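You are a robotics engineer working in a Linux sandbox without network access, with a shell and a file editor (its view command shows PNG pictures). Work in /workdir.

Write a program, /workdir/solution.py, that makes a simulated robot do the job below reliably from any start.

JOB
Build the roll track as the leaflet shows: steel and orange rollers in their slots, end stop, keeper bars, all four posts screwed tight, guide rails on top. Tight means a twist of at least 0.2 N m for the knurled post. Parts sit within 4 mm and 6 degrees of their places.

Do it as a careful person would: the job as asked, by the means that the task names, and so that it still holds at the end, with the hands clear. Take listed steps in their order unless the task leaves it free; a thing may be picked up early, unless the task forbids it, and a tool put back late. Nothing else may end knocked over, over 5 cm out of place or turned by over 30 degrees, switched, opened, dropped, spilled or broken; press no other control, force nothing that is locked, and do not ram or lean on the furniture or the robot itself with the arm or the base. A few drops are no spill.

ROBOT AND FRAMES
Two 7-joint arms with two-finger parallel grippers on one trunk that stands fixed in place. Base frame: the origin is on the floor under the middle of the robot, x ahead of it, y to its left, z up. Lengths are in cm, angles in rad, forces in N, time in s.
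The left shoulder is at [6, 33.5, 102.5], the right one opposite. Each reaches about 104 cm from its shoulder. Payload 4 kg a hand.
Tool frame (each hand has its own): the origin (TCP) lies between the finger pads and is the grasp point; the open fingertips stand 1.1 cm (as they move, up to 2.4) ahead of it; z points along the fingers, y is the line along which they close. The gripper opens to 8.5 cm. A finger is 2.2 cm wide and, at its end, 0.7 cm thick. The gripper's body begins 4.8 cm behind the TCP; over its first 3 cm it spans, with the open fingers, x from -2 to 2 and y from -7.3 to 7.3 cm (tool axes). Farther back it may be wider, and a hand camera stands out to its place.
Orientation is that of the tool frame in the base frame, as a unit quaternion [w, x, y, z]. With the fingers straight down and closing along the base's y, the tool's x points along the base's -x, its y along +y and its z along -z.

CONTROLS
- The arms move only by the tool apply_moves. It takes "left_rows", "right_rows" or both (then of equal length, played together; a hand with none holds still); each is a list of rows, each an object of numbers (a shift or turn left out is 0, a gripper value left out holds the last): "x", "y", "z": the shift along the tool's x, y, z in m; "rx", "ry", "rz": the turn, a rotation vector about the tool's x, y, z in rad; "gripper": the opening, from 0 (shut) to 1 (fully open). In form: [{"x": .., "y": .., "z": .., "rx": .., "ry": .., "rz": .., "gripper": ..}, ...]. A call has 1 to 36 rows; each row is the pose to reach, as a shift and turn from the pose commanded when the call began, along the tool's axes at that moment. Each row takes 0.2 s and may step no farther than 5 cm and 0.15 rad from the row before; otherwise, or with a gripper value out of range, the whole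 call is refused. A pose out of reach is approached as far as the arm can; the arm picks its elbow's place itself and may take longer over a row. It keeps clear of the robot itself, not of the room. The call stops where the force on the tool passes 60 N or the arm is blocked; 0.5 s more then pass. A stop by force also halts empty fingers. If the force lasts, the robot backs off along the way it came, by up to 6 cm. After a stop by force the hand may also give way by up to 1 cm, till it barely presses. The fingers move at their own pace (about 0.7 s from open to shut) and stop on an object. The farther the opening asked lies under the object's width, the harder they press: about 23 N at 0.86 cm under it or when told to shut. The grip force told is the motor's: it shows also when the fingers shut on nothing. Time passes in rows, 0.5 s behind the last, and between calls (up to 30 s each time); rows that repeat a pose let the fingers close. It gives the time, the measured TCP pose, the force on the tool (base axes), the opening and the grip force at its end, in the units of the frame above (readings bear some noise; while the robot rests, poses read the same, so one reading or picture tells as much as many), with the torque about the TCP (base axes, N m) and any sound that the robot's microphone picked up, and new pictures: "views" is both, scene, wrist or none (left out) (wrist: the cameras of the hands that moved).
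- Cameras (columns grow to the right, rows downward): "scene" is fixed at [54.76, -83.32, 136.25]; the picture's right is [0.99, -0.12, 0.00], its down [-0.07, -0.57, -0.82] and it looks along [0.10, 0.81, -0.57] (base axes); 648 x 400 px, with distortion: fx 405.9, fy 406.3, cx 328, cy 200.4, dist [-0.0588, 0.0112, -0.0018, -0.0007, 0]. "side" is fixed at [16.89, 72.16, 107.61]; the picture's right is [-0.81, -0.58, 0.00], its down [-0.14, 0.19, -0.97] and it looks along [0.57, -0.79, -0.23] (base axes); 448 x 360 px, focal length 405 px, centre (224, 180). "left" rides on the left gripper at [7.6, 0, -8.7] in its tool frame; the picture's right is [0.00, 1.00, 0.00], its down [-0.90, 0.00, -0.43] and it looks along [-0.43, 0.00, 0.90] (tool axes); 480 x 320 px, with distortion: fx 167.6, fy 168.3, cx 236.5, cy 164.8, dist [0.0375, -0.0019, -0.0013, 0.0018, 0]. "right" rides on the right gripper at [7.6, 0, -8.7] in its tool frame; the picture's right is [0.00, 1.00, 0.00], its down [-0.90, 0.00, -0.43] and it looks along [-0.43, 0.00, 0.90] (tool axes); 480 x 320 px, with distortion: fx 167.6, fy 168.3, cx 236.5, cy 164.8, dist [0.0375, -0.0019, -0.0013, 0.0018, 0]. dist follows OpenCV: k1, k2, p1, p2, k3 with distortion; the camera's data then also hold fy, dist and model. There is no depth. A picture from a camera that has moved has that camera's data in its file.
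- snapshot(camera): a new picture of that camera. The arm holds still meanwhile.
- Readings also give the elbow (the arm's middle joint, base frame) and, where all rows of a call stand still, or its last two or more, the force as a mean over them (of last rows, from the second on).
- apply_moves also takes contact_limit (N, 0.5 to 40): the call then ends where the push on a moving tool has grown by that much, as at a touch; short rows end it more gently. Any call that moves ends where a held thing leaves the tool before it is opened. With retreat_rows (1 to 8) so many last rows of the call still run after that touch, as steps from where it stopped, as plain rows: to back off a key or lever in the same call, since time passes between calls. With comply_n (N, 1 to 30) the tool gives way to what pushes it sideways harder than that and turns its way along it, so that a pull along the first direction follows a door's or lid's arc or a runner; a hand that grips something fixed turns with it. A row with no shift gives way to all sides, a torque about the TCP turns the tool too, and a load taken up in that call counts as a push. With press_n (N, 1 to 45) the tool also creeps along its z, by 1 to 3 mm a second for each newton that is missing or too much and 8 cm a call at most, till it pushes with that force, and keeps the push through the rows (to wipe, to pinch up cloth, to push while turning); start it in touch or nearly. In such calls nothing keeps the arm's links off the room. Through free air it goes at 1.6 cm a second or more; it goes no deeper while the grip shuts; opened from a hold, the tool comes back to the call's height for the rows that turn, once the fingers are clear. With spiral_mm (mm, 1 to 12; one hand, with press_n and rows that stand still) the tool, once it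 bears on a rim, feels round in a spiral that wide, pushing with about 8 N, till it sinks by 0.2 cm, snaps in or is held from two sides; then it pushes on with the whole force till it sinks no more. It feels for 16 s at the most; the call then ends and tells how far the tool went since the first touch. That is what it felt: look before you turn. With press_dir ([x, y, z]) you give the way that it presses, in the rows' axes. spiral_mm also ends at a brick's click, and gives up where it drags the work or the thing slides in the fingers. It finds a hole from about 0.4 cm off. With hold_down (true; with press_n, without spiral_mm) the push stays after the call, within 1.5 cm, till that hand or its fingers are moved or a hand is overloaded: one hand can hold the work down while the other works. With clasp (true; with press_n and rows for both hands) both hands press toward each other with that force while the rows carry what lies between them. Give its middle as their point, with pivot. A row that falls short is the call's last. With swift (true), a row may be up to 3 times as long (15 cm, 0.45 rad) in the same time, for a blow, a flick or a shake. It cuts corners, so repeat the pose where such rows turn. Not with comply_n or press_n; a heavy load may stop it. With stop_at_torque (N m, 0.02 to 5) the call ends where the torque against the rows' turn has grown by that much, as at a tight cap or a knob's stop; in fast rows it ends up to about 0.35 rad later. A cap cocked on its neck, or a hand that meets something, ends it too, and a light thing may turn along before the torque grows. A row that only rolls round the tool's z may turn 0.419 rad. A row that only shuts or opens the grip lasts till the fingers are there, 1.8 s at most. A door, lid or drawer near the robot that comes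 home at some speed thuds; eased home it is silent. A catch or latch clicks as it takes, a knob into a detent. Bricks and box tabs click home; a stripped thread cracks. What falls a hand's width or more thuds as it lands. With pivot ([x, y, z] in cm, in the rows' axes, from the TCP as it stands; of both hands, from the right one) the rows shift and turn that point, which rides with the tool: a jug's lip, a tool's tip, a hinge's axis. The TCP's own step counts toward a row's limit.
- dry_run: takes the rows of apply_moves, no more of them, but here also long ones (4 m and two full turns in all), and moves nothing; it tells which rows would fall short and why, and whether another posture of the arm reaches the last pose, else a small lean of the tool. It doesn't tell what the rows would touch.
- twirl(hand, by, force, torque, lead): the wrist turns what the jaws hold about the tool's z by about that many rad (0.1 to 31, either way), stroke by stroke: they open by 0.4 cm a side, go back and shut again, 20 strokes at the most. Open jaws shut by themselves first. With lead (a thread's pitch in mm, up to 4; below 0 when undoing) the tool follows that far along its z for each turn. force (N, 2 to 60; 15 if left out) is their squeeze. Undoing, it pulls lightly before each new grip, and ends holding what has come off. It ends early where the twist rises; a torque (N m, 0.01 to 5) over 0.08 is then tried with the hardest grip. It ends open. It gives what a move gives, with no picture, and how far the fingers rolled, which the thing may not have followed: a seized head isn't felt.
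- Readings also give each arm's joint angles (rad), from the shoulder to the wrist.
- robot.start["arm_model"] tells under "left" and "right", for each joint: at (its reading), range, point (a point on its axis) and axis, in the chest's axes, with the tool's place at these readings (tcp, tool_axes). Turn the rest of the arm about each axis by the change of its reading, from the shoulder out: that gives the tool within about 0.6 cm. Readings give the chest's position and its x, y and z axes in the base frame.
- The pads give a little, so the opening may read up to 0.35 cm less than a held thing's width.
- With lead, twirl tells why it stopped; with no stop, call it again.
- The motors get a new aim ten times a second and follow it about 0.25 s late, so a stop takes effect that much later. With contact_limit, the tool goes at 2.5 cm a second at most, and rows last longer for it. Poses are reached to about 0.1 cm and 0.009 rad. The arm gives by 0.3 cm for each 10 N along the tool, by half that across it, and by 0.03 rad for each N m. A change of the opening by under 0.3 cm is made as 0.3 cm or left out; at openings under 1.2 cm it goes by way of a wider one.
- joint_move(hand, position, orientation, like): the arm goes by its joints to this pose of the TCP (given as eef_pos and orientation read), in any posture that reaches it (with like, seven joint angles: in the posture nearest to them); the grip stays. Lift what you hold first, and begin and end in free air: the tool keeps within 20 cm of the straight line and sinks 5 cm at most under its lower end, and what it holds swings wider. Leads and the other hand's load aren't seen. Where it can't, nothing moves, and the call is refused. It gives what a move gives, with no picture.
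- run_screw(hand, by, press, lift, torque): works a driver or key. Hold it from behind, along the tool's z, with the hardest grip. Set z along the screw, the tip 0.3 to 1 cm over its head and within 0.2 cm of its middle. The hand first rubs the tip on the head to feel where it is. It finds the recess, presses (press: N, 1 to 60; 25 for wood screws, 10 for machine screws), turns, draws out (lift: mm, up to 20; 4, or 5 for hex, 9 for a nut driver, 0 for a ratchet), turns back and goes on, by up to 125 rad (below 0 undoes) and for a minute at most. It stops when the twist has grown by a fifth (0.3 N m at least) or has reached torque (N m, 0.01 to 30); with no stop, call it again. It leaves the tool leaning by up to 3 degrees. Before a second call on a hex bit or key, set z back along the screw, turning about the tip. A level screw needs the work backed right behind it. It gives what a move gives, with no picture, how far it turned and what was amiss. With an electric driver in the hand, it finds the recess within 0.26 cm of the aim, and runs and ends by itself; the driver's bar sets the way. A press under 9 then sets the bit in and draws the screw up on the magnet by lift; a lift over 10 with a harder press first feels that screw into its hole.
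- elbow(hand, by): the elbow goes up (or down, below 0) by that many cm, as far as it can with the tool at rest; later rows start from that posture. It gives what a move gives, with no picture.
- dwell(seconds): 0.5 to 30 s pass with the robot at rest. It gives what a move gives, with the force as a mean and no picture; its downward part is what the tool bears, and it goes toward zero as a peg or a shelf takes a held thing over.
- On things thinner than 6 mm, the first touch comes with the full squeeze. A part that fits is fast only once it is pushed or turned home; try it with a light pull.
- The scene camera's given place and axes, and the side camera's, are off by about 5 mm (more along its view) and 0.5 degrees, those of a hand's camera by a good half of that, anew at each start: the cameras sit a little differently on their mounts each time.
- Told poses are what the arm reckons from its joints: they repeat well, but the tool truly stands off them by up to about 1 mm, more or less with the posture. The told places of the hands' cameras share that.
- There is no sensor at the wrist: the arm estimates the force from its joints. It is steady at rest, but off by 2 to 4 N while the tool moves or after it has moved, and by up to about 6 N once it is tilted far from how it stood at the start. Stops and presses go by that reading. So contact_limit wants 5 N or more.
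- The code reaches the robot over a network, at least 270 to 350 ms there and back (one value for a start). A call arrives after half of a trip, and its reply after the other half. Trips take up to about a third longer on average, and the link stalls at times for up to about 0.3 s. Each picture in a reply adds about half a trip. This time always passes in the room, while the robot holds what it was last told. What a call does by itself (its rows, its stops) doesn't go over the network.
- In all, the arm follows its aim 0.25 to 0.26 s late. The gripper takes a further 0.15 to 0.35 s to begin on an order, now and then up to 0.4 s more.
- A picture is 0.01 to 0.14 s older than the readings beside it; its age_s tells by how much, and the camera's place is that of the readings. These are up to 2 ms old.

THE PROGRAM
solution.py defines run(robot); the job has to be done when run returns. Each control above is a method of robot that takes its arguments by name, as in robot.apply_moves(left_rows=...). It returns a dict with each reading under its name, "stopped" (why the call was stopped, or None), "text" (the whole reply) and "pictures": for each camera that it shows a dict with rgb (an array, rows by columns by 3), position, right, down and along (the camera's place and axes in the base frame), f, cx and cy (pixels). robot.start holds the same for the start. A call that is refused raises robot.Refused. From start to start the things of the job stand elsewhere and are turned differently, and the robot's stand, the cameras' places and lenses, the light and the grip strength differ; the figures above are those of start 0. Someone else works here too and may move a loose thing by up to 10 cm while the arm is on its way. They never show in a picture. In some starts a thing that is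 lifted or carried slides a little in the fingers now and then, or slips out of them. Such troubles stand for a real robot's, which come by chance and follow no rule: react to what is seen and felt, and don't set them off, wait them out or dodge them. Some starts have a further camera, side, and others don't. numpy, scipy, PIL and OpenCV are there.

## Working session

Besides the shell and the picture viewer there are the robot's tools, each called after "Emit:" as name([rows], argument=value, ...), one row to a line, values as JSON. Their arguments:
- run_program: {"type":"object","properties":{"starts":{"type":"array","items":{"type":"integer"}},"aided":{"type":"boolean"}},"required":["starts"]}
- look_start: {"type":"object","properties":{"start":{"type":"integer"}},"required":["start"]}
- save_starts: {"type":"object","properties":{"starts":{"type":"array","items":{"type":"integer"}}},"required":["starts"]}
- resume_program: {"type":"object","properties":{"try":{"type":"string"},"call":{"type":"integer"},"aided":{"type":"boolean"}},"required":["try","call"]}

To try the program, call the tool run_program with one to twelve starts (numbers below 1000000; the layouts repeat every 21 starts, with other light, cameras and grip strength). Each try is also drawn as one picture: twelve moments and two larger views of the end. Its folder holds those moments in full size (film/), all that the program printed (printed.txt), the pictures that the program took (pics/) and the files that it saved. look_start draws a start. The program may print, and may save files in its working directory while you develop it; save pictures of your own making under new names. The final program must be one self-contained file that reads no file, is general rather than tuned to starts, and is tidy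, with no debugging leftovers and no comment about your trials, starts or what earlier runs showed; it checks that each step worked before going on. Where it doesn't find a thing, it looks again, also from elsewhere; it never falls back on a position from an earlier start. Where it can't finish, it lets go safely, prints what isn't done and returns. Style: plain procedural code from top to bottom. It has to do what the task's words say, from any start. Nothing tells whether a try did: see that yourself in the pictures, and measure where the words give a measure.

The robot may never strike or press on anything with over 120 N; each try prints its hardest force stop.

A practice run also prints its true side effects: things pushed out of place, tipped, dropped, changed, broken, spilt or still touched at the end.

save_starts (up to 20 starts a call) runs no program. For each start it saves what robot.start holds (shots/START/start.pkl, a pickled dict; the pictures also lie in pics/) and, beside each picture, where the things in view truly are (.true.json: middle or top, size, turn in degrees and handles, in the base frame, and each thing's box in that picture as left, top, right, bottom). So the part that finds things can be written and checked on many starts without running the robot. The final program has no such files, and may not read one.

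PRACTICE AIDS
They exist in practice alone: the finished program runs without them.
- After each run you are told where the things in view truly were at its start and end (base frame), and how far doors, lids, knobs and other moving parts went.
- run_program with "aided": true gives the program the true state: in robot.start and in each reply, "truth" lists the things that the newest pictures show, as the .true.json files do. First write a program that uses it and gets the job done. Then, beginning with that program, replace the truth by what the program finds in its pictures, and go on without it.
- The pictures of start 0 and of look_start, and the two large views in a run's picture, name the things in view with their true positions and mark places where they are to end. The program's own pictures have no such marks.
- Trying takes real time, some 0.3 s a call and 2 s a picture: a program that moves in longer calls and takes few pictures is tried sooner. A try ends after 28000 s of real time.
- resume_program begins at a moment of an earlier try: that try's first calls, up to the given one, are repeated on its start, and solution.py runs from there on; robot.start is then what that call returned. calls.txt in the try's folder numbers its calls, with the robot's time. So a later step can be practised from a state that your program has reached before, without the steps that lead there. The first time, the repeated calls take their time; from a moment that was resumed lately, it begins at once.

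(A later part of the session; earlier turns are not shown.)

Emit:
run_program(starts=[104,109,113,114,103,107])

```text
start 104: the program ran to its end; ended at 150 s after 52 calls; force stops 0; side effects: trk rail b is still touched; picture: runs/029_start104/film.png
truly, at the start (base frame, cm): track frame middle [75.1, 0.9, 77.3], turned -79.0 degrees; steel roller middle [74.6, 24.9, 76.4], turned -105.0 degrees; steel roller middle [77.1, -31.6, 76.4], turned -84.0 degrees; rubber brake roller middle [78.3, 38.4, 76.4], turned -105.0 degrees; steel roller middle [76.4, -24.6, 76.4], turned -84.0 degrees; rubber brake roller middle [76.4, 31.6, 76.4], turned -105.0 degrees; end stop middle [71.2, -38.4, 76.5], turned -98.0 degrees; keeper bar middle [60.1, 16.1, 74.4], turned -93.0 degrees; guide rail middle [55.1, 12.2, 74.6], turned -90.0 degrees; keeper bar middle [60.7, -13.9, 74.4], turned -85.0 degrees; guide rail middle [55.7, -14.9, 74.6], turned -90.0 degrees; knurled post middle [55.6, 34.8, 77.0], turned -71.0 degrees; knurled post middle [55.9, -31.9, 77.0], turned -81.0 degrees; knurled post middle [63.0, 37.0, 77.0], turned -106.0 degrees; knurled post middle [62.2, -33.2, 77.0], turned -113.0 degrees; short roller rack middle [76.7, -27.9, 74.5], turned -84.0 degrees
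truly, at the end (base frame, cm): track frame middle [75.1, 0.9, 77.3], turned -79.0 degrees; steel roller middle [74.6, 24.9, 76.4], turned -105.0 degrees; steel roller middle [77.1, -31.6, 76.4], turned -84.0 degrees; rubber brake roller middle [78.3, 38.4, 76.4], turned -105.0 degrees; steel roller middle [76.4, -24.6, 76.4], turned -84.0 degrees; rubber brake roller middle [76.4, 31.6, 76.4], turned -105.0 degrees; end stop middle [71.2, -38.4, 76.5], turned -98.0 degrees; keeper bar middle [60.1, 16.1, 74.4], turned -93.0 degrees; guide rail middle [55.1, 12.2, 74.6], turned -90.0 degrees; keeper bar middle [66.1, -54.9, 74.4], turned -180.0 degrees; guide rail middle [48.1, -41.9, 96.6], turned -135.0 degrees; knurled post middle [55.6, 34.8, 77.0], turned -71.0 degrees; knurled post middle [55.9, -31.9, 77.0], turned -81.0 degrees; knurled post middle [63.0, 37.0, 77.0], turned -106.0 degrees; knurled post middle [62.2, -33.2, 77.0], turned -113.0 degrees; long roller rack middle [76.5, 31.8, 74.5], turned -105.0 degrees
Stopped: there is no room to set down the guide rail. Not done: steel roller, steel roller, steel roller, orange roller, orange roller, end stop, keeper bar, keeper bar, post, post, post, post, guide rail, guide rail.
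While clearing the right hand: there is no room to set down the guide rail

start 109: the program ran to its end; ended at 510 s after 194 calls; force stops 0; side effects: trk rail b is still touched; picture: runs/029_start109/film.png
truly, at the start (base frame, cm): track frame middle [71.9, -0.2, 77.3], turned -91.0 degrees; steel roller middle [74.5, 22.0, 76.4], turned -99.0 degrees; steel roller middle [77.4, -28.9, 76.4], turned -78.0 degrees; rubber brake roller middle [76.7, 35.8, 76.4], turned -99.0 degrees; steel roller middle [75.9, -22.1, 76.4], turned -78.0 degrees; rubber brake roller middle [75.6, 28.9, 76.4], turned -99.0 degrees; end stop middle [86.8, -39.6, 76.5], turned -121.0 degrees; keeper bar middle [61.0, 14.5, 74.4], turned -90.0 degrees; guide rail middle [56.7, 13.2, 74.6], turned -85.0 degrees; keeper bar middle [60.6, -16.2, 74.4], turned -91.0 degrees; guide rail middle [55.7, -14.8, 74.6], turned -90.0 degrees; knurled post middle [57.6, 33.2, 77.0], turned -70.0 degrees; knurled post middle [63.2, -37.7, 77.0], turned -94.0 degrees; knurled post middle [62.8, 36.7, 77.0], turned -91.0 degrees; knurled post middle [58.2, -32.4, 77.0], turned -123.0 degrees
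truly, at the end (base frame, cm): 
Setback: the fingers missed the guide rail.
Setback: the keeper bar does not yet lie as it should.
Setback: the keeper bar does not yet lie as it should.
Stopped: there is no room to set down the guide rail. Not done: steel roller, steel roller, steel roller, orange roller, orange roller, end stop, keeper bar, keeper bar, post, post, post, post, guide rail, guide rail.
While clearing the right hand: there is no room to set down the guide rail

start 113: the program ran to its end; ended at 190 s after 65 calls; force stops 0; side effects: trk rail a is still touched; picture: runs/029_start113/film.png
truly, at the start (base frame, cm): track frame middle [73.3, 1.1, 77.3], turned -95.0 degrees; steel roller middle [73.6, 24.5, 76.4], turned -110.0 degrees; steel roller middle [71.9, -26.9, 76.4], turned -95.0 degrees; rubber brake roller middle [78.3, 37.7, 76.4], turned -110.0 degrees; steel roller middle [72.5, -20.0, 76.4], turned -95.0 degrees; rubber brake roller middle [75.9, 31.1, 76.4], turned -110.0 degrees; end stop middle [75.9, -36.3, 76.5], turned -111.0 degrees; keeper bar middle [60.6, 15.7, 74.4], turned -88.0 degrees; guide rail middle [54.0, 14.9, 74.6], turned -91.0 degrees; keeper bar middle [59.7, -12.1, 74.4], turned -91.0 degrees; guide rail middle [54.2, -14.3, 74.6], turned -88.0 degrees; knurled post middle [54.9, 35.0, 77.0], turned -76.0 degrees; knurled post middle [58.2, -35.1, 77.0], turned -71.0 degrees; knurled post middle [63.4, 32.1, 77.0], turned -104.0 degrees; knurled post middle [66.2, -35.5, 77.0], turned -94.0 degrees; short roller rack middle [72.2, -23.3, 74.5], turned -95.0 degrees
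truly, at the end (base frame, cm): track frame middle [73.3, 1.1, 77.3], turned -95.0 degrees; steel roller middle [73.6, 24.5, 76.4], turned -110.0 degrees; steel roller middle [71.9, -26.9, 76.4], turned -95.0 degrees; rubber brake roller middle [78.3, 37.7, 76.4], turned -110.0 degrees; steel roller middle [72.5, -20.0, 76.4], turned -95.0 degrees; rubber brake roller middle [75.9, 31.1, 76.4], turned -110.0 degrees; end stop middle [75.9, -36.3, 76.5], turned -111.0 degrees; keeper bar middle [66.0, 51.0, 74.4], turned 0.0 degrees; guide rail middle [48.2, 41.8, 96.7], turned -45.0 degrees; keeper bar middle [59.7, -12.1, 74.4], turned -91.0 degrees; guide rail middle [54.2, -14.3, 74.6], turned -88.0 degrees; knurled post middle [54.9, 35.0, 77.0], turned -76.0 degrees; knurled post middle [58.2, -35.1, 77.0], turned -71.0 degrees; knurled post middle [63.4, 32.1, 77.0], turned -104.0 degrees; knurled post middle [66.2, -35.5, 77.0], turned -94.0 degrees; long roller rack middle [76.0, 31.2, 74.5], turned -110.0 degrees
Setback: the fingers missed the keeper bar.
Stopped: there is no room to set down the guide rail. Not done: steel roller, steel roller, steel roller, orange roller, orange roller, end stop, keeper bar, keeper bar, post, post, post, post, guide rail, guide rail.
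While clearing the left hand: there is no room to set down the guide rail

start 114: the program ran to its end; ended at 1006 s after 369 calls; force stops 0; side effects: none; picture: runs/029_start114/film.png
truly, at the start (base frame, cm): track frame middle [77.8, 0.0, 77.3], turned -80.0 degrees; steel roller middle [75.8, 23.8, 76.4], turned -94.0 degrees; steel roller middle [76.1, -31.2, 76.4], turned -84.0 degrees; rubber brake roller middle [76.8, 37.8, 76.4], turned -94.0 degrees; steel roller middle [75.4, -24.2, 76.4], turned -84.0 degrees; rubber brake roller middle [76.3, 30.8, 76.4], turned -94.0 degrees; end stop middle [72.0, -40.3, 76.5], turned -87.0 degrees; keeper bar middle [61.5, 12.3, 74.4], turned -92.0 degrees; guide rail middle [56.2, 17.5, 74.6], turned -87.0 degrees; keeper bar middle [63.3, -15.3, 74.4], turned -89.0 degrees; guide rail middle [55.0, -15.9, 74.6], turned -93.0 degrees; knurled post middle [57.4, 36.1, 77.0], turned -79.0 degrees; knurled post middle [56.7, -33.5, 77.0], turned -90.0 degrees; knurled post middle [62.4, 30.6, 77.0], turned -94.0 degrees; knurled post middle [61.4, -36.6, 77.0], turned -100.0 degrees; long roller rack middle [76.3, 30.9, 74.5], turned -94.0 degrees
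truly, at the end (base frame, cm): track frame middle [77.8, 0.0, 77.3], turned -80.0 degrees; steel roller middle [75.8, 23.8, 76.4], turned -94.0 degrees; steel roller middle [76.1, -31.2, 76.4], turned -84.0 degrees; rubber brake roller middle [76.8, 37.8, 76.4], turned -94.0 degrees; steel roller middle [75.4, -24.2, 76.4], turned -84.0 degrees; rubber brake roller middle [76.3, 30.8, 76.4], turned -94.0 degrees; end stop middle [72.0, -40.3, 76.5], turned -87.0 degrees; keeper bar middle [64.3, 47.4, 74.4], turned -3.0 degrees; guide rail middle [66.7, 44.5, 74.8], turned 3.0 degrees; keeper bar middle [63.3, -15.3, 74.4], turned -89.0 degrees; guide rail middle [55.0, -15.9, 74.6], turned -93.0 degrees; knurled post middle [57.4, 36.1, 77.0], turned -79.0 degrees; knurled post middle [56.7, -33.5, 77.0], turned -90.0 degrees; knurled post middle [62.4, 30.6, 77.0], turned -94.0 degrees; knurled post middle [61.4, -36.6, 77.0], turned -100.0 degrees; long roller rack middle [76.3, 30.9, 74.5], turned -94.0 degrees
Setback: the fingers met something on the way to the guide rail.
Setback: the guide rail slipped out of the fingers.
Setback: the guide rail does not yet lie as it should.
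Setback: the guide rail does not yet lie as it should.
Setback: the fingers missed the keeper bar.
Setback: the guide rail does not yet lie as it should.
Setback: the fingers met something on the way to the keeper bar.
Setback: the fingers met something on the way to the keeper bar.
Setback: the fingers met something on the way to the keeper bar.
Setback: the fingers met something on the way to the keeper bar.
Setback: the fingers met something on the way to the keeper bar.
Setback: the fingers met something on the way to the keeper bar.

start 103: the program ran to its end; ended at 856 s after 308 calls; force stops 0; side effects: none; picture: runs/029_start103/film.png
truly, at the start (base frame, cm): track frame middle [72.6, -0.7, 77.3], turned -88.0 degrees; steel roller middle [75.9, 21.2, 76.4], turned -101.0 degrees; steel roller middle [79.1, -30.7, 76.4], turned -83.0 degrees; rubber brake roller middle [78.6, 34.9, 76.4], turned -101.0 degrees; steel roller middle [78.3, -23.7, 76.4], turned -83.0 degrees; rubber brake roller middle [77.2, 28.0, 76.4], turned -101.0 degrees; end stop middle [70.5, -40.9, 76.5], turned -124.0 degrees; keeper bar middle [60.3, 15.8, 74.4], turned -93.0 degrees; guide rail middle [55.8, 12.4, 74.6], turned -88.0 degrees; keeper bar middle [60.6, -11.8, 74.4], turned -94.0 degrees; guide rail middle [55.7, -15.2, 74.6], turned -92.0 degrees; knurled post middle [57.0, 33.8, 77.0], turned -119.0 degrees; knurled post middle [58.3, -34.0, 77.0], turned -81.0 degrees; knurled post middle [65.2, 32.6, 77.0], turned -72.0 degrees; knurled post middle [66.6, -21.3, 77.0], turned -100.0 degrees; long roller rack middle [77.3, 28.2, 74.5], turned -101.0 degrees
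truly, at the end (base frame, cm): track frame middle [72.6, -0.7, 77.3], turned -88.0 degrees; steel roller middle [75.9, 21.2, 76.4], turned -101.0 degrees; steel roller middle [79.1, -30.7, 76.4], turned -83.0 degrees; rubber brake roller middle [78.6, 34.9, 76.4], turned -101.0 degrees; steel roller middle [78.3, -23.7, 76.4], turned -83.0 degrees; rubber brake roller middle [77.2, 28.0, 76.4], turned -101.0 degrees; end stop middle [70.5, -40.9, 76.5], turned -124.0 degrees; keeper bar middle [66.6, 44.5, 74.4], turned -3.0 degrees; guide rail middle [65.7, 42.6, 74.6], turned -3.0 degrees; keeper bar middle [60.6, -11.8, 74.4], turned -94.0 degrees; guide rail middle [55.7, -15.2, 74.6], turned -92.0 degrees; knurled post middle [57.0, 33.8, 77.0], turned -119.0 degrees; knurled post middle [58.3, -34.0, 77.0], turned -81.0 degrees; knurled post middle [65.2, 32.6, 77.0], turned -72.0 degrees; knurled post middle [66.6, -21.3, 77.0], turned -100.0 degrees; long roller rack middle [77.3, 28.2, 74.5], turned -101.0 degrees
Setback: the fingers met something on the way to the guide rail.
Setback: the fingers met something on the way to the guide rail.
Setback: the fingers met something on the way to the guide rail.
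Setback: the fingers met something on the way to the guide rail.
Setback: the fingers met something on the way to the guide rail.
Setback: the fingers met something on the way to the guide rail.
Setback: the fingers met something on the way to the guide rail.
Setback: the fingers met something on the way to the guide rail.
Setback: the fingers met something on the way to the guide rail.
Setback: the fingers met something on the way to the guide rail.
Setback: the fingers met something on the way to the guide rail.
Setback: the fingers met something on the way to the guide rail.
Setback: the fingers met something on the way to the guide rail.
Setback: the fingers met something on the way to the guide rail.
Setback: the fingers met something on the way to the guide rail.
Stopped: the fingers met something on the way to the guide rail. Not done: steel roller, steel roller, steel roller, orange roller, orange roller, end stop, keeper bar, keeper bar, post, post, post, post, guide rail, guide rail.

start 107: the program ran to its end; ended at 190 s after 71 calls; force stops 0; side effects: trk keeper b is still touched; picture: runs/029_start107/film.png
truly, at the start (base frame, cm): track frame middle [76.3, -0.2, 77.3], turned -82.0 degrees; steel roller middle [76.7, 22.1, 76.4], turned -92.0 degrees; steel roller middle [76.3, -28.8, 76.4], turned -99.0 degrees; rubber brake roller middle [77.1, 36.1, 76.4], turned -92.0 degrees; steel roller middle [77.4, -21.9, 76.4], turned -99.0 degrees; rubber brake roller middle [76.9, 29.1, 76.4], turned -92.0 degrees; end stop middle [73.4, -36.7, 76.5], turned -100.0 degrees; keeper bar middle [61.0, 15.1, 74.4], turned -86.0 degrees; guide rail middle [55.3, 17.8, 74.6], turned -83.0 degrees; keeper bar middle [62.0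, -15.1, 74.4], turned -98.0 degrees; guide rail middle [54.1, -11.7, 74.6], turned -88.0 degrees; knurled post middle [66.0, 22.1, 77.0], turned -89.0 degrees; knurled post middle [57.3, -36.0, 77.0], turned -105.0 degrees; knurled post middle [64.1, 35.7, 77.0], turned -92.0 degrees; knurled post middle [64.3, -36.5, 77.0], turned -59.0 degrees
truly, at the end (base frame, cm): track frame middle [76.3, -0.2, 77.3], turned -82.0 degrees; steel roller middle [76.7, 22.1, 76.4], turned -92.0 degrees; steel roller middle [76.3, -28.8, 76.4], turned -99.0 degrees; rubber brake roller middle [77.1, 36.1, 76.4], turned -92.0 degrees; steel roller middle [77.4, -21.9, 76.4], turned -99.0 degrees; rubber brake roller middle [76.9, 29.1, 76.4], turned -92.0 degrees; end stop middle [73.4, -36.7, 76.5], turned -100.0 degrees; keeper bar middle [61.0, 15.1, 74.4], turned -86.0 degrees; guide rail middle [55.3, 17.8, 74.6], turned -83.0 degrees; keeper bar middle [48.2, -41.8, 96.7], turned -135.0 degrees; guide rail middle [65.8, -46.9, 74.6], turned -172.0 degrees; knurled post middle [66.0, 22.1, 77.0], turned -89.0 degrees; knurled post middle [57.3, -36.0, 77.0], turned -105.0 degrees; knurled post middle [64.1, 35.7, 77.0], turned -92.0 degrees; knurled post middle [64.3, -36.5, 77.0], turned -59.0 degrees; long roller rack middle [76.9, 29.3, 74.5], turned -92.0 degrees
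Stopped: there is no room to set down the keeper bar. Not done: steel roller, steel roller, steel roller, orange roller, orange roller, end stop, keeper bar, keeper bar, post, post, post, post, guide rail, guide rail.
While clearing the right hand: there is no room to set down the keeper bar
```

```bash
cd /workdir; ls; ls runs | tail -20; wc -l src/*
```

```text
__pycache__
col.py
dev.py
exp1.py
exp2.py
exp_head.py
fin.py
final_v1.py
geo.py
geo2.py
lib0.py
mk.sh
op.py
ov.py
pics
res.sh
resume.pkl
runs
shots
shp.py
solution.py
src
src_v1
src_v2
start0
sub.py
t_104.py
t_109.py
t_110.py
t_along.py
t_any.py
t_cam.py
t_cls.py
t_col.py
t_cov.py
t_dbg.py
t_hold.py
t_hole.py
t_leaf.py
t_lst.py
t_off.py
t_push.py
t_seat.py
t_seq.py
t_sl2.py
t_slide.py
t_stat.py
t_sv.py
t_thr.py
t_tmp.py
tools_list.py
vis0.py
024_start106
024_start107
024_start111
025_start104
026_start104
027_start104
028_start100
028_start103
028_start104
028_start109
028_start110
028_start112
028_start113
028_start114
029_start103
029_start104
029_start107
029_start109
029_start113
029_start114
  206 src/a_shapes.py
  431 src/b_vision.py
  158 src/c_arms.py
  621 src/d_job.py
   69 src/devtail.py
   34 src/e_run.py
 1519 total
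```

```bash
cd /workdir; cat src/d_job.py
```

```text
# ---------------------------------------------------------------- looking over the bench

# Where the left hand's fingertips go (x, y, height), with yaw and lean in degrees; the right hand mirrors it.
VIEWPOINTS = [(66, 22, 19, 90, 10), (66, 24, 21, 150, 0), (63, 20, 19, 0, 20), (56, 42, 22, 0, 15),
              (70, 46, 20, 60, 20), (50, 18, 20, 0, 20), (72, 24, 20, 20, 30)]


def viewpoint(hand, x, y, height, yaw, lean):
    return tool_pose((x, y * SIDE[hand], BENCH + height), -SIDE[hand] * rad(yaw), rad(lean))


def look_with_both(spot):
    for hand in SIDE:
        lift(hand)
    move({hand: viewpoint(hand, *spot) for hand in SIDE})
    return [look(hand) for hand in SIDE]


def lost_parts():
    return [part for part in world["parts"] if part.get("lost")]


def chart_bench(views):
    """Notes where the bench is bare, and the ground on which parts can come to lie: that and the kit's own place."""
    free = (bench_map(views, "bench", 0, 0.0) > 0.5).astype(np.uint8)
    kit = np.zeros_like(free)
    kit[cells(bodies(others()))] = 1
    world["free"] = free
    world["ground"] = cv2.morphologyEx(free | cv2.dilate(kit, np.ones((25, 25))), cv2.MORPH_CLOSE, np.ones((21, 21)))


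def survey():
    """Looks from several sides. The long parts show how the cameras sit on their mounts; then all are searched."""
    for hand in SIDE:
        swing(hand, viewpoint(hand, *VIEWPOINTS[0]))
    views = []
    for count, spot in enumerate(VIEWPOINTS, 1):
        views += look_with_both(spot)
        if count < 4:
            continue
        for kinds, least in ((("frame",) + BARS, 0.7), (SHAPES, 1.1)):
            for part in world["parts"]:
                part["lost"] = True
            for part in lost_parts():
                if part["kind"] in kinds:
                    find(part, views, 150, least=least)
            fit(others(), views, (1, 1, 0.005, 1e-4, 1e-4, 0.1), mounts=True, reaches=(4, 4, 2.5, 2.5, 2, 1.5, 1.5))
        note("mounts", [(h, m[:3, 3].round(2), turn_of(m).round(4)) for h, m in world["mount"].items()], len(others()))
        if not lost_parts():
            world["home"] = world["frame"]["pose"]
            return chart_bench(views)
    raise RuntimeError("the %s was not found" % lost_parts()[0]["kind"])


def recheck(views):
    """Searches for what is lost, and confirms everything else that the views show. Tells whether all is found."""
    frame = world["frame"]
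    if frame["lost"] or (in_view(frame, views) and track(frame, views) < SEEN):
        find(frame, views, 20, anyhow=True)
    if frame["lost"]:
        return False
    for radius in (20, 70) if len(views) > 4 else (20,):
        for part in lost_parts():
            find(part, views, radius, anyhow=True)
    for part in others(frame):
        if "seat" in part:
            shown, _ = support([part], views)
            if len(shown) > 30 and shown.mean() < 0.2:
                del part["seat"]
                find(part, views, 20, anyhow=True)
        elif in_view(part, views):
            score = track(part, views)
            if score < 0.5:
                find(part, views, 20, anyhow=True)
                part["lost"] &= score < 0.3
    return not lost_parts()


def look_around(centre):
    """Looks at a place from three sides, and then over the whole bench for as long as something is missing."""
    hand = "left" if centre[1] > 0 else "right"
    x, y = np.clip(centre[0], 58, 74), min(abs(centre[1]), 44)
    views = []
    for spot in ((x - 8, y - 12, 20, 0, 20), (x - 16, y + 6, 20, 0, 20), (min(x - 2, 62), y + 14, 20, 90, 15)):
        travel(hand, viewpoint(hand, *spot), 8.5)
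        views.append(look(hand))
    for spots in (VIEWPOINTS[:3], VIEWPOINTS[3:], ()):
        if recheck(views):
            return
        views += [view for spot in spots for view in look_with_both(spot)]
    raise RuntimeError("the %s was not found" % lost_parts()[0]["kind"])


# ---------------------------------------------------------------- taking and setting down

def holds(point, width, leans, up=(0, 0, 0), yaws=(0, 180), shifts=(0,), turn_over=None, cost=0.0):
    """Ways to hold a part: fingertips at point, the wrist toward the z of the turn up, the pads width apart.

    turn_over is the yaw, lean and roll of the tool at which a part that lay wrongly is let go. Angles in degrees.
    """
    return [{"tool": rigid(point, rad(up)) @ tool_pose((shift, 0, 0), rad(yaw), rad(lean), width), "width": width,
             "up": rigid(turn=rad(up))[:3, 2], "cost": cost + 0.03 * abs(shift) + 0.002 * lean, "turn over": turn_over}
            for yaw, lean, shift in product(yaws, leans, shifts)]


def bar_holds(height, tips):
    """By the sides. A bar that lies on its side is taken by its top, stood slantwise on an edge and let fall flat."""
    shifts = (0, 2, -2, 4, -4, 6, -6)
    ways = holds((0, 0, tips), 1.6, (10,), shifts=shifts)
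    for side in (1, -1):
        ways += holds((0, 0.35 * side, height / 2), height, (0,), (-90 * side, 0, 0), shifts=shifts,
                      turn_over=(0, 0, 50))
    return ways


def stop_holds():
    """From above. A toppled end stop is turned by quarters, and first brought nearer where the wrist needs that."""
    ways = holds((0, 0, 3.0), 2.2, (15, 25, 35, 45))
    for side, (lean, to, cost) in product((1, -1), ((-20, 70, 0.0), (20, 20, 0.4))):
        ways += holds((0, -0.2 * side, 2.5), 5.0, (lean,), (-90 * side, 0, 0), turn_over=(90, to, 0), cost=cost)
        ways += holds((side, 0, 2.5), 2.2, (lean,), (0, 90 * side, 0), turn_over=(90, to, 0), cost=cost)
    return ways


def post_holds():
    """By the knurl. A toppled post is stood up where the wrist can lean over its tip, else it is first turned round."""
    ways = holds((0, 0, 0.7), 2.6, (0,), yaws=range(0, 360, 15))
    lying = {"point": (0.6, 0, 1.1), "width": 2.6, "up": (0, -90, 0)}
    ways += holds(**lying, leans=(-30, -15), yaws=(0,), turn_over=(90, 58, 0))
    for yaw, lean, to in ((0, 10, (125, 5)), (0, 30, (125, 25)), (180, -10, (-55, -5)), (180, 20, (-55, 25))):
        ways += holds(**lying, leans=(lean,), yaws=(yaw,), turn_over=to + (0,), cost=0.4)
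    return ways


HOLDS = {
    "frame": [hold for y in SIDES for hold in holds((1.3, y, 1.5), 1.6, (20, 30, 40))],
    "steel roller": holds((0, 0, -0.7), 3.6, (15, 20, 25, 32), shifts=(0, 1.5, -1.5)),
    "orange roller": holds((0, 0, -0.7), 3.6, (15, 20, 25, 32), shifts=(0, 1.5, -1.5)),
    "end stop": stop_holds(),
    "keeper bar": bar_holds(0.9, 0.4),
    "guide rail": bar_holds(1.2, 0.45),
    "post": post_holds(),
}


def grips(part, hands):
    """The ways to take the part as it lies, each with its cost, hand, tool pose, opening and hold."""
    around = bodies(others(part))
    around = around[norm(around - middle(part), axis=1) < 28]
    plans = []
    for hand, hold, gap in product(hands, HOLDS[part["kind"]], (1.6, 1.0)):
        pose, shape = part["pose"] @ hold["tool"], hand_shape(hold["width"] + gap)
        upward = part["pose"][2, :3] @ hold["up"]
        if upward > 0.68 and in_reach(hand, raised(pose, 11)) and extent(shape, pose)[0][2] > BENCH + 0.05:
            room = min(clearance(shape, raised(pose, up), around) for up in (0, 2, 4))
            cost = (hold["cost"] + 0.02 * abs(twist(hand, pose)) + 0.01 * (pose[0, 3] - SIDE[hand] * pose[1, 3])
                    - 0.2 * gap - min(room, 0.5) - 2 * min(room, 0) - upward)
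            plans.append((cost, hand, pose, hold["width"] + gap, hold))
    return sorted(plans, key=lambda plan: plan[0])


def plan_grip(part, hands):
    plans = grips(part, hands)
    if not plans:
        raise RuntimeError("the %s is out of reach" % part["kind"])
    note("plan", part["kind"], plans[0][1], round(plans[0][0], 2), plans[0][3], plans[0][2][:3, 3].round(2), round(np.degrees(yaw_of(plans[0][2]))), plans[0][4]["turn over"])
    return plans[0][1:]


def grasp(part, hands):
    """Looks at the part from just above, comes down on it and shuts the fingers. Gives the hand and the hold."""
    kind = part["kind"]
    world["busy"] = part
    hand, pose, wide, hold = plan_grip(part, hands)
    travel(hand, pose, wide)
    if track(part, [look(hand)]) < (0.15 if hold["turn over"] else 0.35):
        raise Setback("the %s is not where it was" % kind)
    hand, pose, wide, hold = plan_grip(part, hands)
    travel(hand, pose, wide)
    if not lower(hand, pose):
        raise Setback("the fingers met something on the way to the %s" % kind)
    aimed = part["pose"]
    gripped = -0.45 < set_opening(hand, 0) - hold["width"] < 0.25
    if gripped and kind != "post" and not hold["turn over"]:
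        view = look(hand)
        track(part, [view])
        gripped = go_by_holes(part, view)
    if not gripped or norm((part["pose"] - aimed)[:3, 3]) > 1.0:
        set_opening(hand, max(wide, opening(hand) + 0.6))
        raise Setback("the fingers missed the %s" % kind)
    return hand, hold


def pick(part, hands):
    hand, hold = grasp(part, hands)
    grip = inv(world["tool"][hand]) @ part["pose"]
    part.update(hand=hand, hold=hold, grip=grip, taken=grip, width=opening(hand))
    if not move({hand: raised(world["tool"][hand], 1.0)}, pace=0.4, contact_limit=15):
        release(part, 1.0)
        raise Setback("the %s does not come free" % part["kind"])
    return hand


def measure_grip(part, view):
    """Measures how the part sits in the fingers, where it may have slid or tipped; gives how well it is seen."""
    tool = world["tool"][part["hand"]]
    pads, taken = tool @ rigid((0, 0, 1.8)), tool @ part["taken"]
    trials = []
    for shift, pitch in product((0, -1, 1), (0, -0.15, 0.15, -0.35, 0.35)):
        part["pose"] = pads @ rigid((shift, 0, 0), (0, pitch, 0)) @ inv(pads) @ taken
        trials.append((fit([part], [view], (0.5, 0.1, 0.5, 0.01, 0.1, 0.01), pads), part["pose"]))
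    loose, pose = max(trials, key=lambda trial: trial[0])
    slide = inv(pads) @ pose @ inv(taken) @ pads
    part["pose"] = taken
    firm = fit([part], [view], (0.5, 0.1, 0.03, 0.001, 0.001, 0.01), pads)
    note("grip", part["kind"], round(firm, 2), round(match([part], [view]), 2), (inv(tool) @ part["pose"] - part["taken"])[:3, 3].round(2), "loose", round(loose, 2), slide[:3, 3].round(2), np.degrees(turn_of(slide))[1].round(1))
    if loose > firm + 0.1 and (abs(slide[0, 3]) > 0.4 or slide[2, 3] > 0.55 or abs(turn_of(slide)[1]) > rad(2.5)):
        note("SLID")
        part["pose"] = pose
    shown = go_by_holes(part, view)
    part["grip"] = inv(tool) @ part["pose"]
    return shown * match([part], [view])


def tool_for(part, target):
    """The tool pose that puts the held part at target, whichever way round suits the wrist."""
    hand = part["hand"]
    turns = rad(np.arange(0, 360, 15 if part["kind"] == "post" else 180))
    wanted = -SIDE[hand] * rad(90 if part["kind"] == "post" else 45)
    poses = [target @ flat(0, 0, 0, turn) @ inv(part["grip"]) for turn in turns]
    return min(poses, key=lambda pose: abs(wrap(yaw_of(pose) - wanted)))


def release(part, by):
    hand = part["hand"]
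    let_go(part)
    set_opening(hand, part["width"] + by)


def laying_pose(part, x, y):
    """The tool pose that lays the held part on the bench at this place, the right way up or on its way there."""
    hand = part["hand"]
    if part["hold"]["turn over"]:
        yaw, lean, roll = rad(part["hold"]["turn over"])
        tool = tool_pose((0, 0, 0), -SIDE[hand] * yaw, lean) @ rigid(turn=(-SIDE[hand] * roll, 0, 0))
    else:
        tool = tool_for(part, np.eye(4))
    centre = middle({**part, "pose": tool @ part["grip"]})
    return rigid((x - centre[0], y - centre[1], BENCH - underside(hand, tool, part["width"]))) @ tool


def parking_place(part):
    """A free stretch of bench toward the holding hand's end, with room for the part and the hand."""
    hand, kind = part["hand"], part["kind"]
    around = bodies(others(part))[::3]
    room = cv2.distanceTransform(world["free"], cv2.DIST_L2, 5) / 4
    origin = laying_pose(part, 0, 0)
    places = []
    for x, y in product(np.arange(56, 72, 2.0), SIDE[hand] * np.arange(20, 62, 1.0)):
        tool = rigid((x, y, 0)) @ origin
        free = room[cells(apply(tool @ part["grip"], BODIES[kind]))].min()
        if free > 0.5 and in_reach(hand, raised(tool, 11)):
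            gap = min(clearance(SHAPES[kind], tool @ part["grip"], around),
                      3 * clearance(hand_shape(part["width"] + 1.0), tool, around))
            places.append((min(gap, 3.5) + min(free, 2.0 if kind in BARS else 5.0) + 0.02 * abs(y) - 0.01 * x, x, y))
    if not places:
        raise RuntimeError("there is no room to set down the %s" % kind)
    return max(places)[1:]


def set_down(part):
    hand = part["hand"]
    x, y = parking_place(part)
    travel(hand, laying_pose(part, x, y))
    measure_grip(part, look(hand))
    goal = laying_pose(part, x, y)
    lower(hand, goal, 6)
    laid = world["tool"][hand][2, 3] < goal[2, 3] + 0.8 and not part["hold"]["turn over"]
    release(part, 0.6 if part["kind"] in BARS else 1.0)
    move({hand: world["tool"][hand] @ rigid((0, 0, -3))}, pace=0.7)
    lift(hand)
    if not laid:
        raise Setback("the %s does not yet lie as it should" % part["kind"])
    part["pose"] = flat(*part["pose"][:2, 3], BENCH - BOUNDS[part["kind"]][0][2], yaw_of(part["pose"]))


def in_the_frame(part, pose):
    """Whether a part lies within the room that the frame takes at this pose."""
    return clearance([box((0, 0, 2), (30.8, 15.8, 8), "blue")], pose, body(part)) < 0.6


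def tidy(*spared):
    """Lays every loose part that has toppled or come to lie on the work back on the bench, from the top down."""
    for part in sorted(loose_parts(), key=lambda p: -middle(p)[2]):
        astray = (part["pose"][2, 2] < 0.99 or body(part)[:, 2].min() > BENCH + 1.0
                  or in_the_frame(part, world["frame"]["pose"]))
        if astray and not any(part is p for p in spared):
            pick(part, SIDE)
            set_down(part)


def empty(hand):
    for part in load(hand):
        set_down(part)


def recover():
    """After a setback: empties the hands and finds out how things stand."""
    for hand in SIDE:
        empty(hand)
    if "seat" not in world["busy"]:
        world["busy"]["lost"] = True
    look_around(middle(world["busy"]))


def persist(step):
    for attempt in range(15):
        try:
            if attempt:
                recover()
            return step()
        except Setback as setback:
            note("SETBACK", setback)
            reason = str(setback)
            print("Setback: %s." % reason)
    raise RuntimeError(reason)


# ---------------------------------------------------------------- moving the frame

def between(start, end, share):
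    turn = wrap(yaw_of(end) - yaw_of(start))
    return flat(*(start + share * (end - start))[:3, 3], yaw_of(start) + share * turn)


def work_place():
    """Where the frame stands for the work: square to the robot, just inside the bench's near edge."""
    grid = bench_grid(0)
    lane = world["free"][:, np.abs(grid[0, :, 1]) < 30]
    edge = grid[np.argmax(lane.mean(1) > 0.5), 0, 0]
    frame = world["frame"]["pose"]
    return flat(edge + 9.8, np.clip(frame[1, 3], -1.5, 1.0), frame[2, 3], np.copysign(np.pi / 2, yaw_of(frame)))


def in_the_way(goal):
    poses = [between(world["frame"]["pose"], goal, share) for share in np.linspace(0.2, 1, 9)]
    return [part for part in loose_parts() if any(in_the_frame(part, pose) for pose in poses)]


def clear_lane(goal):
    """Sets aside what lies between the frame and its work place."""
    while in_the_way(goal):
        part = min(in_the_way(goal), key=lambda p: (middle(p)[1] > 0, middle(p)[0]))
        pick(part, SIDE)
        set_down(part)
        if not in_the_way(goal):
            inspect()
            tidy()


def draw_frame_near():
    frame, goal = world["frame"], work_place()
    if norm((frame["pose"] - goal)[:2, 3]) < 1.5 and abs(wrap(yaw_of(frame["pose"]) - yaw_of(goal))) < rad(4):
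        return
    tidy()
    clear_lane(goal)
    hand, _ = grasp(frame, SIDE)
    start, grip = frame["pose"], inv(world["tool"][hand]) @ frame["pose"]
    move({hand: goal @ inv(grip)}, pace=0.8)
    move({hand: world["tool"][hand]})
    now = world["tool"][hand] @ grip
    place(frame, flat(*now[:2, 3], start[2, 3], yaw_of(now)))
    set_opening(hand, 4.0)
    lift(hand)
    if track(frame, [look(hand)]) < SEEN or norm((frame["pose"] - goal)[:2, 3]) > 1.5:
        raise Setback("the frame did not follow the hand")


def push_frame_back():
    """Pushes the track back along the way that the frame came, with a shut hand at each end of its near side."""
    frame, home = world["frame"], world["home"]
    world["busy"] = frame
    start = frame["pose"]
    if norm((start - home)[:2, 3]) < 3.5:
        return
    facing = flat(0, 0, 0, np.copysign(np.pi / 2, start[0, 1]))

    def pushers(pose, gap):
        return {hand: pose @ facing @ tool_pose((-9.0 - gap, 11.5 * side, 2.2), -side * rad(10), rad(35), 0)
                for hand, side in SIDE.items()}

    for hand in SIDE:
        lift(hand)
    move({hand: raised(pose, 13) for hand, pose in pushers(start, 1.5).items()}, 0)
    if track(frame, [look(hand) for hand in SIDE]) < SEEN:
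        raise Setback("the track is not where it was")
    start = frame["pose"]
    if not move(pushers(start, 1.5), pace=0.5, contact_limit=8):
        raise Setback("the fingers met something beside the track")
    move(pushers(start, 0), pace=0.3)
    goal = between(start, home, 0.92)
    move(pushers(goal, 0), pace=0.3)
    place(frame, goal)
    move(pushers(goal, 3), pace=1.0)
    move({hand: raised(pose, 13) for hand, pose in pushers(goal, 3).items()}, pace=1.5)
    if track(frame, [look(hand) for hand in SIDE]) < SEEN or norm((frame["pose"] - home)[:2, 3]) > 3.5:
        raise Setback("the track did not slide back")


# ---------------------------------------------------------------- fitting parts to the frame

ACROSS = np.pi / 2
LEAFLET = ([("steel roller", flat(SLOTS[i], 0, 4.0, ACROSS)) for i in (0, 1, 3)]
           + [("orange roller", flat(SLOTS[i], 0, 4.0, ACROSS)) for i in (2, 4)]
           + [("end stop", flat(13.9, 0, 3.0, ACROSS))]
           + [("keeper bar", flat(-1.4, y, 4.5)) for y in SIDES[::-1]]
           + [("post", flat(x, y, 5.4)) for y in SIDES[::-1] for x in STUDS]
           + [("guide rail", flat(-1.4, y, 9.8)) for y in SIDES[::-1]])
# Height over the seat at which a part is lined up, and at which it is let go.
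HEIGHTS = {"steel roller": (2.2, 0.0), "orange roller": (2.2, 0.0), "end stop": (2.5, 0.0),
           "keeper bar": (2.7, 1.2), "post": (1.8, 0.3), "guide rail": (2.3, 0.0)}
# A post that has turned less than this is not yet down.
THREAD = 24.0
# Twists in N m that the last strokes try for in turn. The least leaves room over 0.2 for the arm's rough estimate.
TWISTS = (0.7, 0.6, 0.5, 0.4, 0.3, 0.3, 0.3)


def seat_pose(seat, height=0.0):
    return raised(world["frame"]["pose"] @ seat, height)


def height_over(part, seat):
    return part["pose"][2, 3] - seat_pose(seat)[2, 3]


def sits(part, seat):
    """Whether both ends of the part are at their places, or just above them."""
    ends = np.array([(x, 0, 0) for x in ((0, 0) if part["kind"] == "post" else (-5, 5))])
    local = apply(inv(seat_pose(seat)) @ part["pose"], ends)
    error = local[np.argsort(local[:, 0])] - ends
    note("sits", part["kind"], norm(error[:, :2], axis=1).max().round(2), error[:, 2].round(2))
    upright = "roller" in part["kind"] or part["pose"][2, 2] > 0.98
    return upright and norm(error[:, :2], axis=1).max() < 0.45 and np.abs(error[:, 2]).max() < 0.7


def measure_frame(view):
    frame = world["frame"]
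    before = frame["pose"]
    fit(group(frame), [view], (0.3, 0.3, 0.02, 1e-4, 1e-4, 0.02), rigid(before[:3, 3]))
    score = match(group(frame), [view])
    note("frame", round(score, 2), (frame["pose"] - before)[:3, 3].round(2), round(np.degrees(wrap(yaw_of(frame["pose"]) - yaw_of(before))), 2))
    if score < 0.35:
        place(frame, before)
        world["busy"] = frame
        raise Setback("the frame is not where it was")


def line_up(part, seat, height):
    """Holds the part this high over its seat, going by a picture that shows both."""
    hand = part["hand"]
    for _ in range(4):
        view = look(hand)
        if measure_grip(part, view) < 0.35:
            raise Setback("the %s sits askew in the fingers" % part["kind"])
        measure_frame(view)
        goal = tool_for(part, seat_pose(seat, height))
        far = norm((goal - world["tool"][hand])[:3, 3]) > 0.7
        for _ in range(1 if far else 2):
            error = inv(world["tool"][hand]) @ goal
            if norm(error[:3, 3]) + 8 * norm(turn_of(error)) > 0.09:
                move({hand: goal}, pace=1.0)
        if not far:
            return


def feel_in(hand):
    down = -world["tool"][hand][2, :3]
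    call("apply_moves", **{hand + "_rows": [row()] * 3}, press_n=8, spiral_mm=3, press_dir=down.tolist())


def insert(part, seat):
    """Lowers the held part into its seat; where it bears on a rim it feels for the way in."""
    hand = part["hand"]
    hover, end = HEIGHTS[part["kind"]]
    travel(hand, tool_for(part, seat_pose(seat, hover)))
    for _ in range(3):
        line_up(part, seat, hover)
        move({hand: raised(world["tool"][hand], end - height_over(part, seat))}, pace=0.25, contact_limit=6)
        note("lowered", round(height_over(part, seat), 2))
        if height_over(part, seat) > end + 0.4:
            feel_in(hand)
            note("spiral", round(height_over(part, seat), 2))
        if -0.8 < height_over(part, seat) < end + 0.55:
            return
        move({hand: raised(world["tool"][hand], hover + 0.3 - height_over(part, seat))}, pace=0.5)
    raise Setback("the %s does not go into its seat" % part["kind"])


def tamping_pose(part, seat, hand, share):
    """The shut fingertips on top of the seated part, this share of the way from its middle to an end."""
    length, _, top = BOUNDS[part["kind"]][1]
    point, yaw = apply(seat_pose(seat), (share * length, 0, top + 0.1)), yaw_of(seat_pose(seat))
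    return min((tool_pose(point, yaw + flip, rad(10), 0) for flip in (0, np.pi)), key=lambda p: abs(twist(hand, p)))


def press_home(part, seat, hand):
    """Presses on the part with the shut fingertips, which also feels whether it is down."""
    for share in (0, 0.4, -0.4, 0):
        goal = tamping_pose(part, seat, hand, share)
        move({hand: raised(world["tool"][hand], goal[2, 3] + 2.2 - world["tool"][hand][2, 3])}, pace=1.0)
        move({hand: raised(goal, 2.2)}, 0, pace=0.7)
        set_opening(hand, 0)
        move({hand: goal}, pace=0.25, contact_limit=15)
        note("tamped", round(world["tool"][hand][2, 3] - goal[2, 3], 2))
        if share == 0 and world["tool"][hand][2, 3] < goal[2, 3] + 0.3:
            return
    raise Setback("the %s does not go down" % part["kind"])


def pressed_stroke(hand, roll, height, limit):
    """Turns a post by its shank with the fingertips pressed on the knurl, which gives more twist than a pinch.

    Tells whether the twist reached the limit before the fingers slipped.
    """
    roll_by(hand, SIDE[hand] * (roll - world["reply"][hand + "_joint angles"][6]) - 1.4)
    move({hand: raised(world["tool"][hand], height - world["tool"][hand][2, 3])}, pace=0.5)
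    stopped = False
    if abs(set_opening(hand, 0) - SHANK) < 0.4:
        bear_down(hand, 45)
        stopped = bool(roll_by(hand, 1.4, press_n=45, stop_at_torque=limit)["stopped"])
        note("stroke", limit, world["reply"]["stopped"])
        bear_down(hand, 3)
    set_opening(hand, 4.0)
    return stopped


def tighten(part, seat, hand):
    """Twirls the post down its thread till the twist rises, and ends with pressed strokes that prove it tight."""
    roll = world["reply"][hand + "_joint angles"][6]
    knurl = (seat_pose(seat) @ HOLDS["post"][0]["tool"])[2, 3]
    let_go(part)
    turned = rises = 0
    while turned < 1.7 * THREAD and rises < (1 if turned > THREAD else 3):
        reply = call("twirl", hand=hand, by=15.0, lead=1.0, force=30, torque=0.35)
        turned += reply["fingers rolled"]
        rises += bool(reply["stopped"]) or reply["fingers rolled"] < 13.4
        set_opening(hand, 4.0)
        move({hand: raised(world["tool"][hand], knurl - world["tool"][hand][2, 3])}, pace=0.25, contact_limit=8)
    note("turned", turned, rises)
    tight = any(pressed_stroke(hand, roll, knurl + 1.4, limit) for limit in TWISTS)
    roll_by(hand, SIDE[hand] * (roll - world["reply"][hand + "_joint angles"][6]))
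    lift(hand)
    if not tight:
        raise Setback("the post does not get tight")


def open_seats():
    """The lines of the leaflet that are still to be done."""
    filled = [part["seat"][:3, 3] for part in group(world["frame"])[1:]]
    return [(kind, seat) for kind, seat in LEAFLET if all(norm(seat[:3, 3] - spot) > 1.5 for spot in filled)]


def hands_for(kind, seat):
    """The hands that reach a seat, the nearer one first."""
    tools = [seat_pose(seat, 5) @ hold["tool"] for hold in HOLDS[kind] if hold["cost"] <= HOLDS[kind][0]["cost"]
             and not hold["turn over"]]
    hands = [hand for hand in SIDE if any(in_reach(hand, tool) for tool in tools)]
    return sorted(hands, key=lambda hand: -SIDE[hand] * seat_pose(seat)[1, 3])


def install_next():
    """Does the next line of the leaflet. A part that is found in the seat is only pressed home or tightened."""
    if len(open_seats()) == len(LEAFLET):
        draw_frame_near()
    kind, seat = open_seats()[0]
    there = [part for part in loose_parts(kind) if norm(middle(part) - seat_pose(seat)[:3, 3]) < 5 and sits(part, seat)]
    tidy(*there)
    hands = hands_for(kind, seat)
    choice = there or [part for part in loose_parts(kind) if grips(part, hands)]
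    if not hands or not choice:
        world["busy"] = loose_parts(kind)[0]
        raise Setback("no hand reaches both the %s and its seat" % kind)
    part = max(choice, key=lambda p: middle(p)[1] * SIDE[hands[0]])
    if not there:
        hand = pick(part, hands)
        insert(part, seat)
    elif kind == "post":
        hand, _ = grasp(part, hands)
    else:
        world["busy"], hand = part, hands[0]
        travel(hand, tamping_pose(part, seat, hand, 0))
    if kind == "post":
        tighten(part, seat, hand)
    else:
        if not there:
            release(part, 0.7)
        press_home(part, seat, hand)
        lift(hand)
    part["pose"] = seat_pose(seat)
    view = look(hand)
    measure_frame(view)
    if track(part, [view]) < SEEN or not sits(part, seat):
        raise Setback("the %s does not sit in its place" % kind)
    part["seat"] = inv(world["frame"]["pose"]) @ part["pose"]


def inspect():
    """Looks the track over from four sides; a part that is not in its place loses its seat."""
    world["busy"] = world["frame"]
    if not recheck(look_with_both(VIEWPOINTS[0]) + look_with_both(VIEWPOINTS[2])):
        raise Setback("the %s is not where it was" % lost_parts()[0]["kind"])


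def begin(robot):
    parts = [{"kind": kind, "pose": flat(65, 0, BENCH), "lost": True} for kind in SHAPES for _ in range(COUNTS[kind])]
    world.clear()
    world.update({"robot": robot, "parts": parts, "frame": parts[0], "busy": parts[0], "tool": {}, "bench tone": {},
                  "ground": 1, "mount": {hand: np.eye(4) for hand in SIDE}})
    read(robot.start)
```

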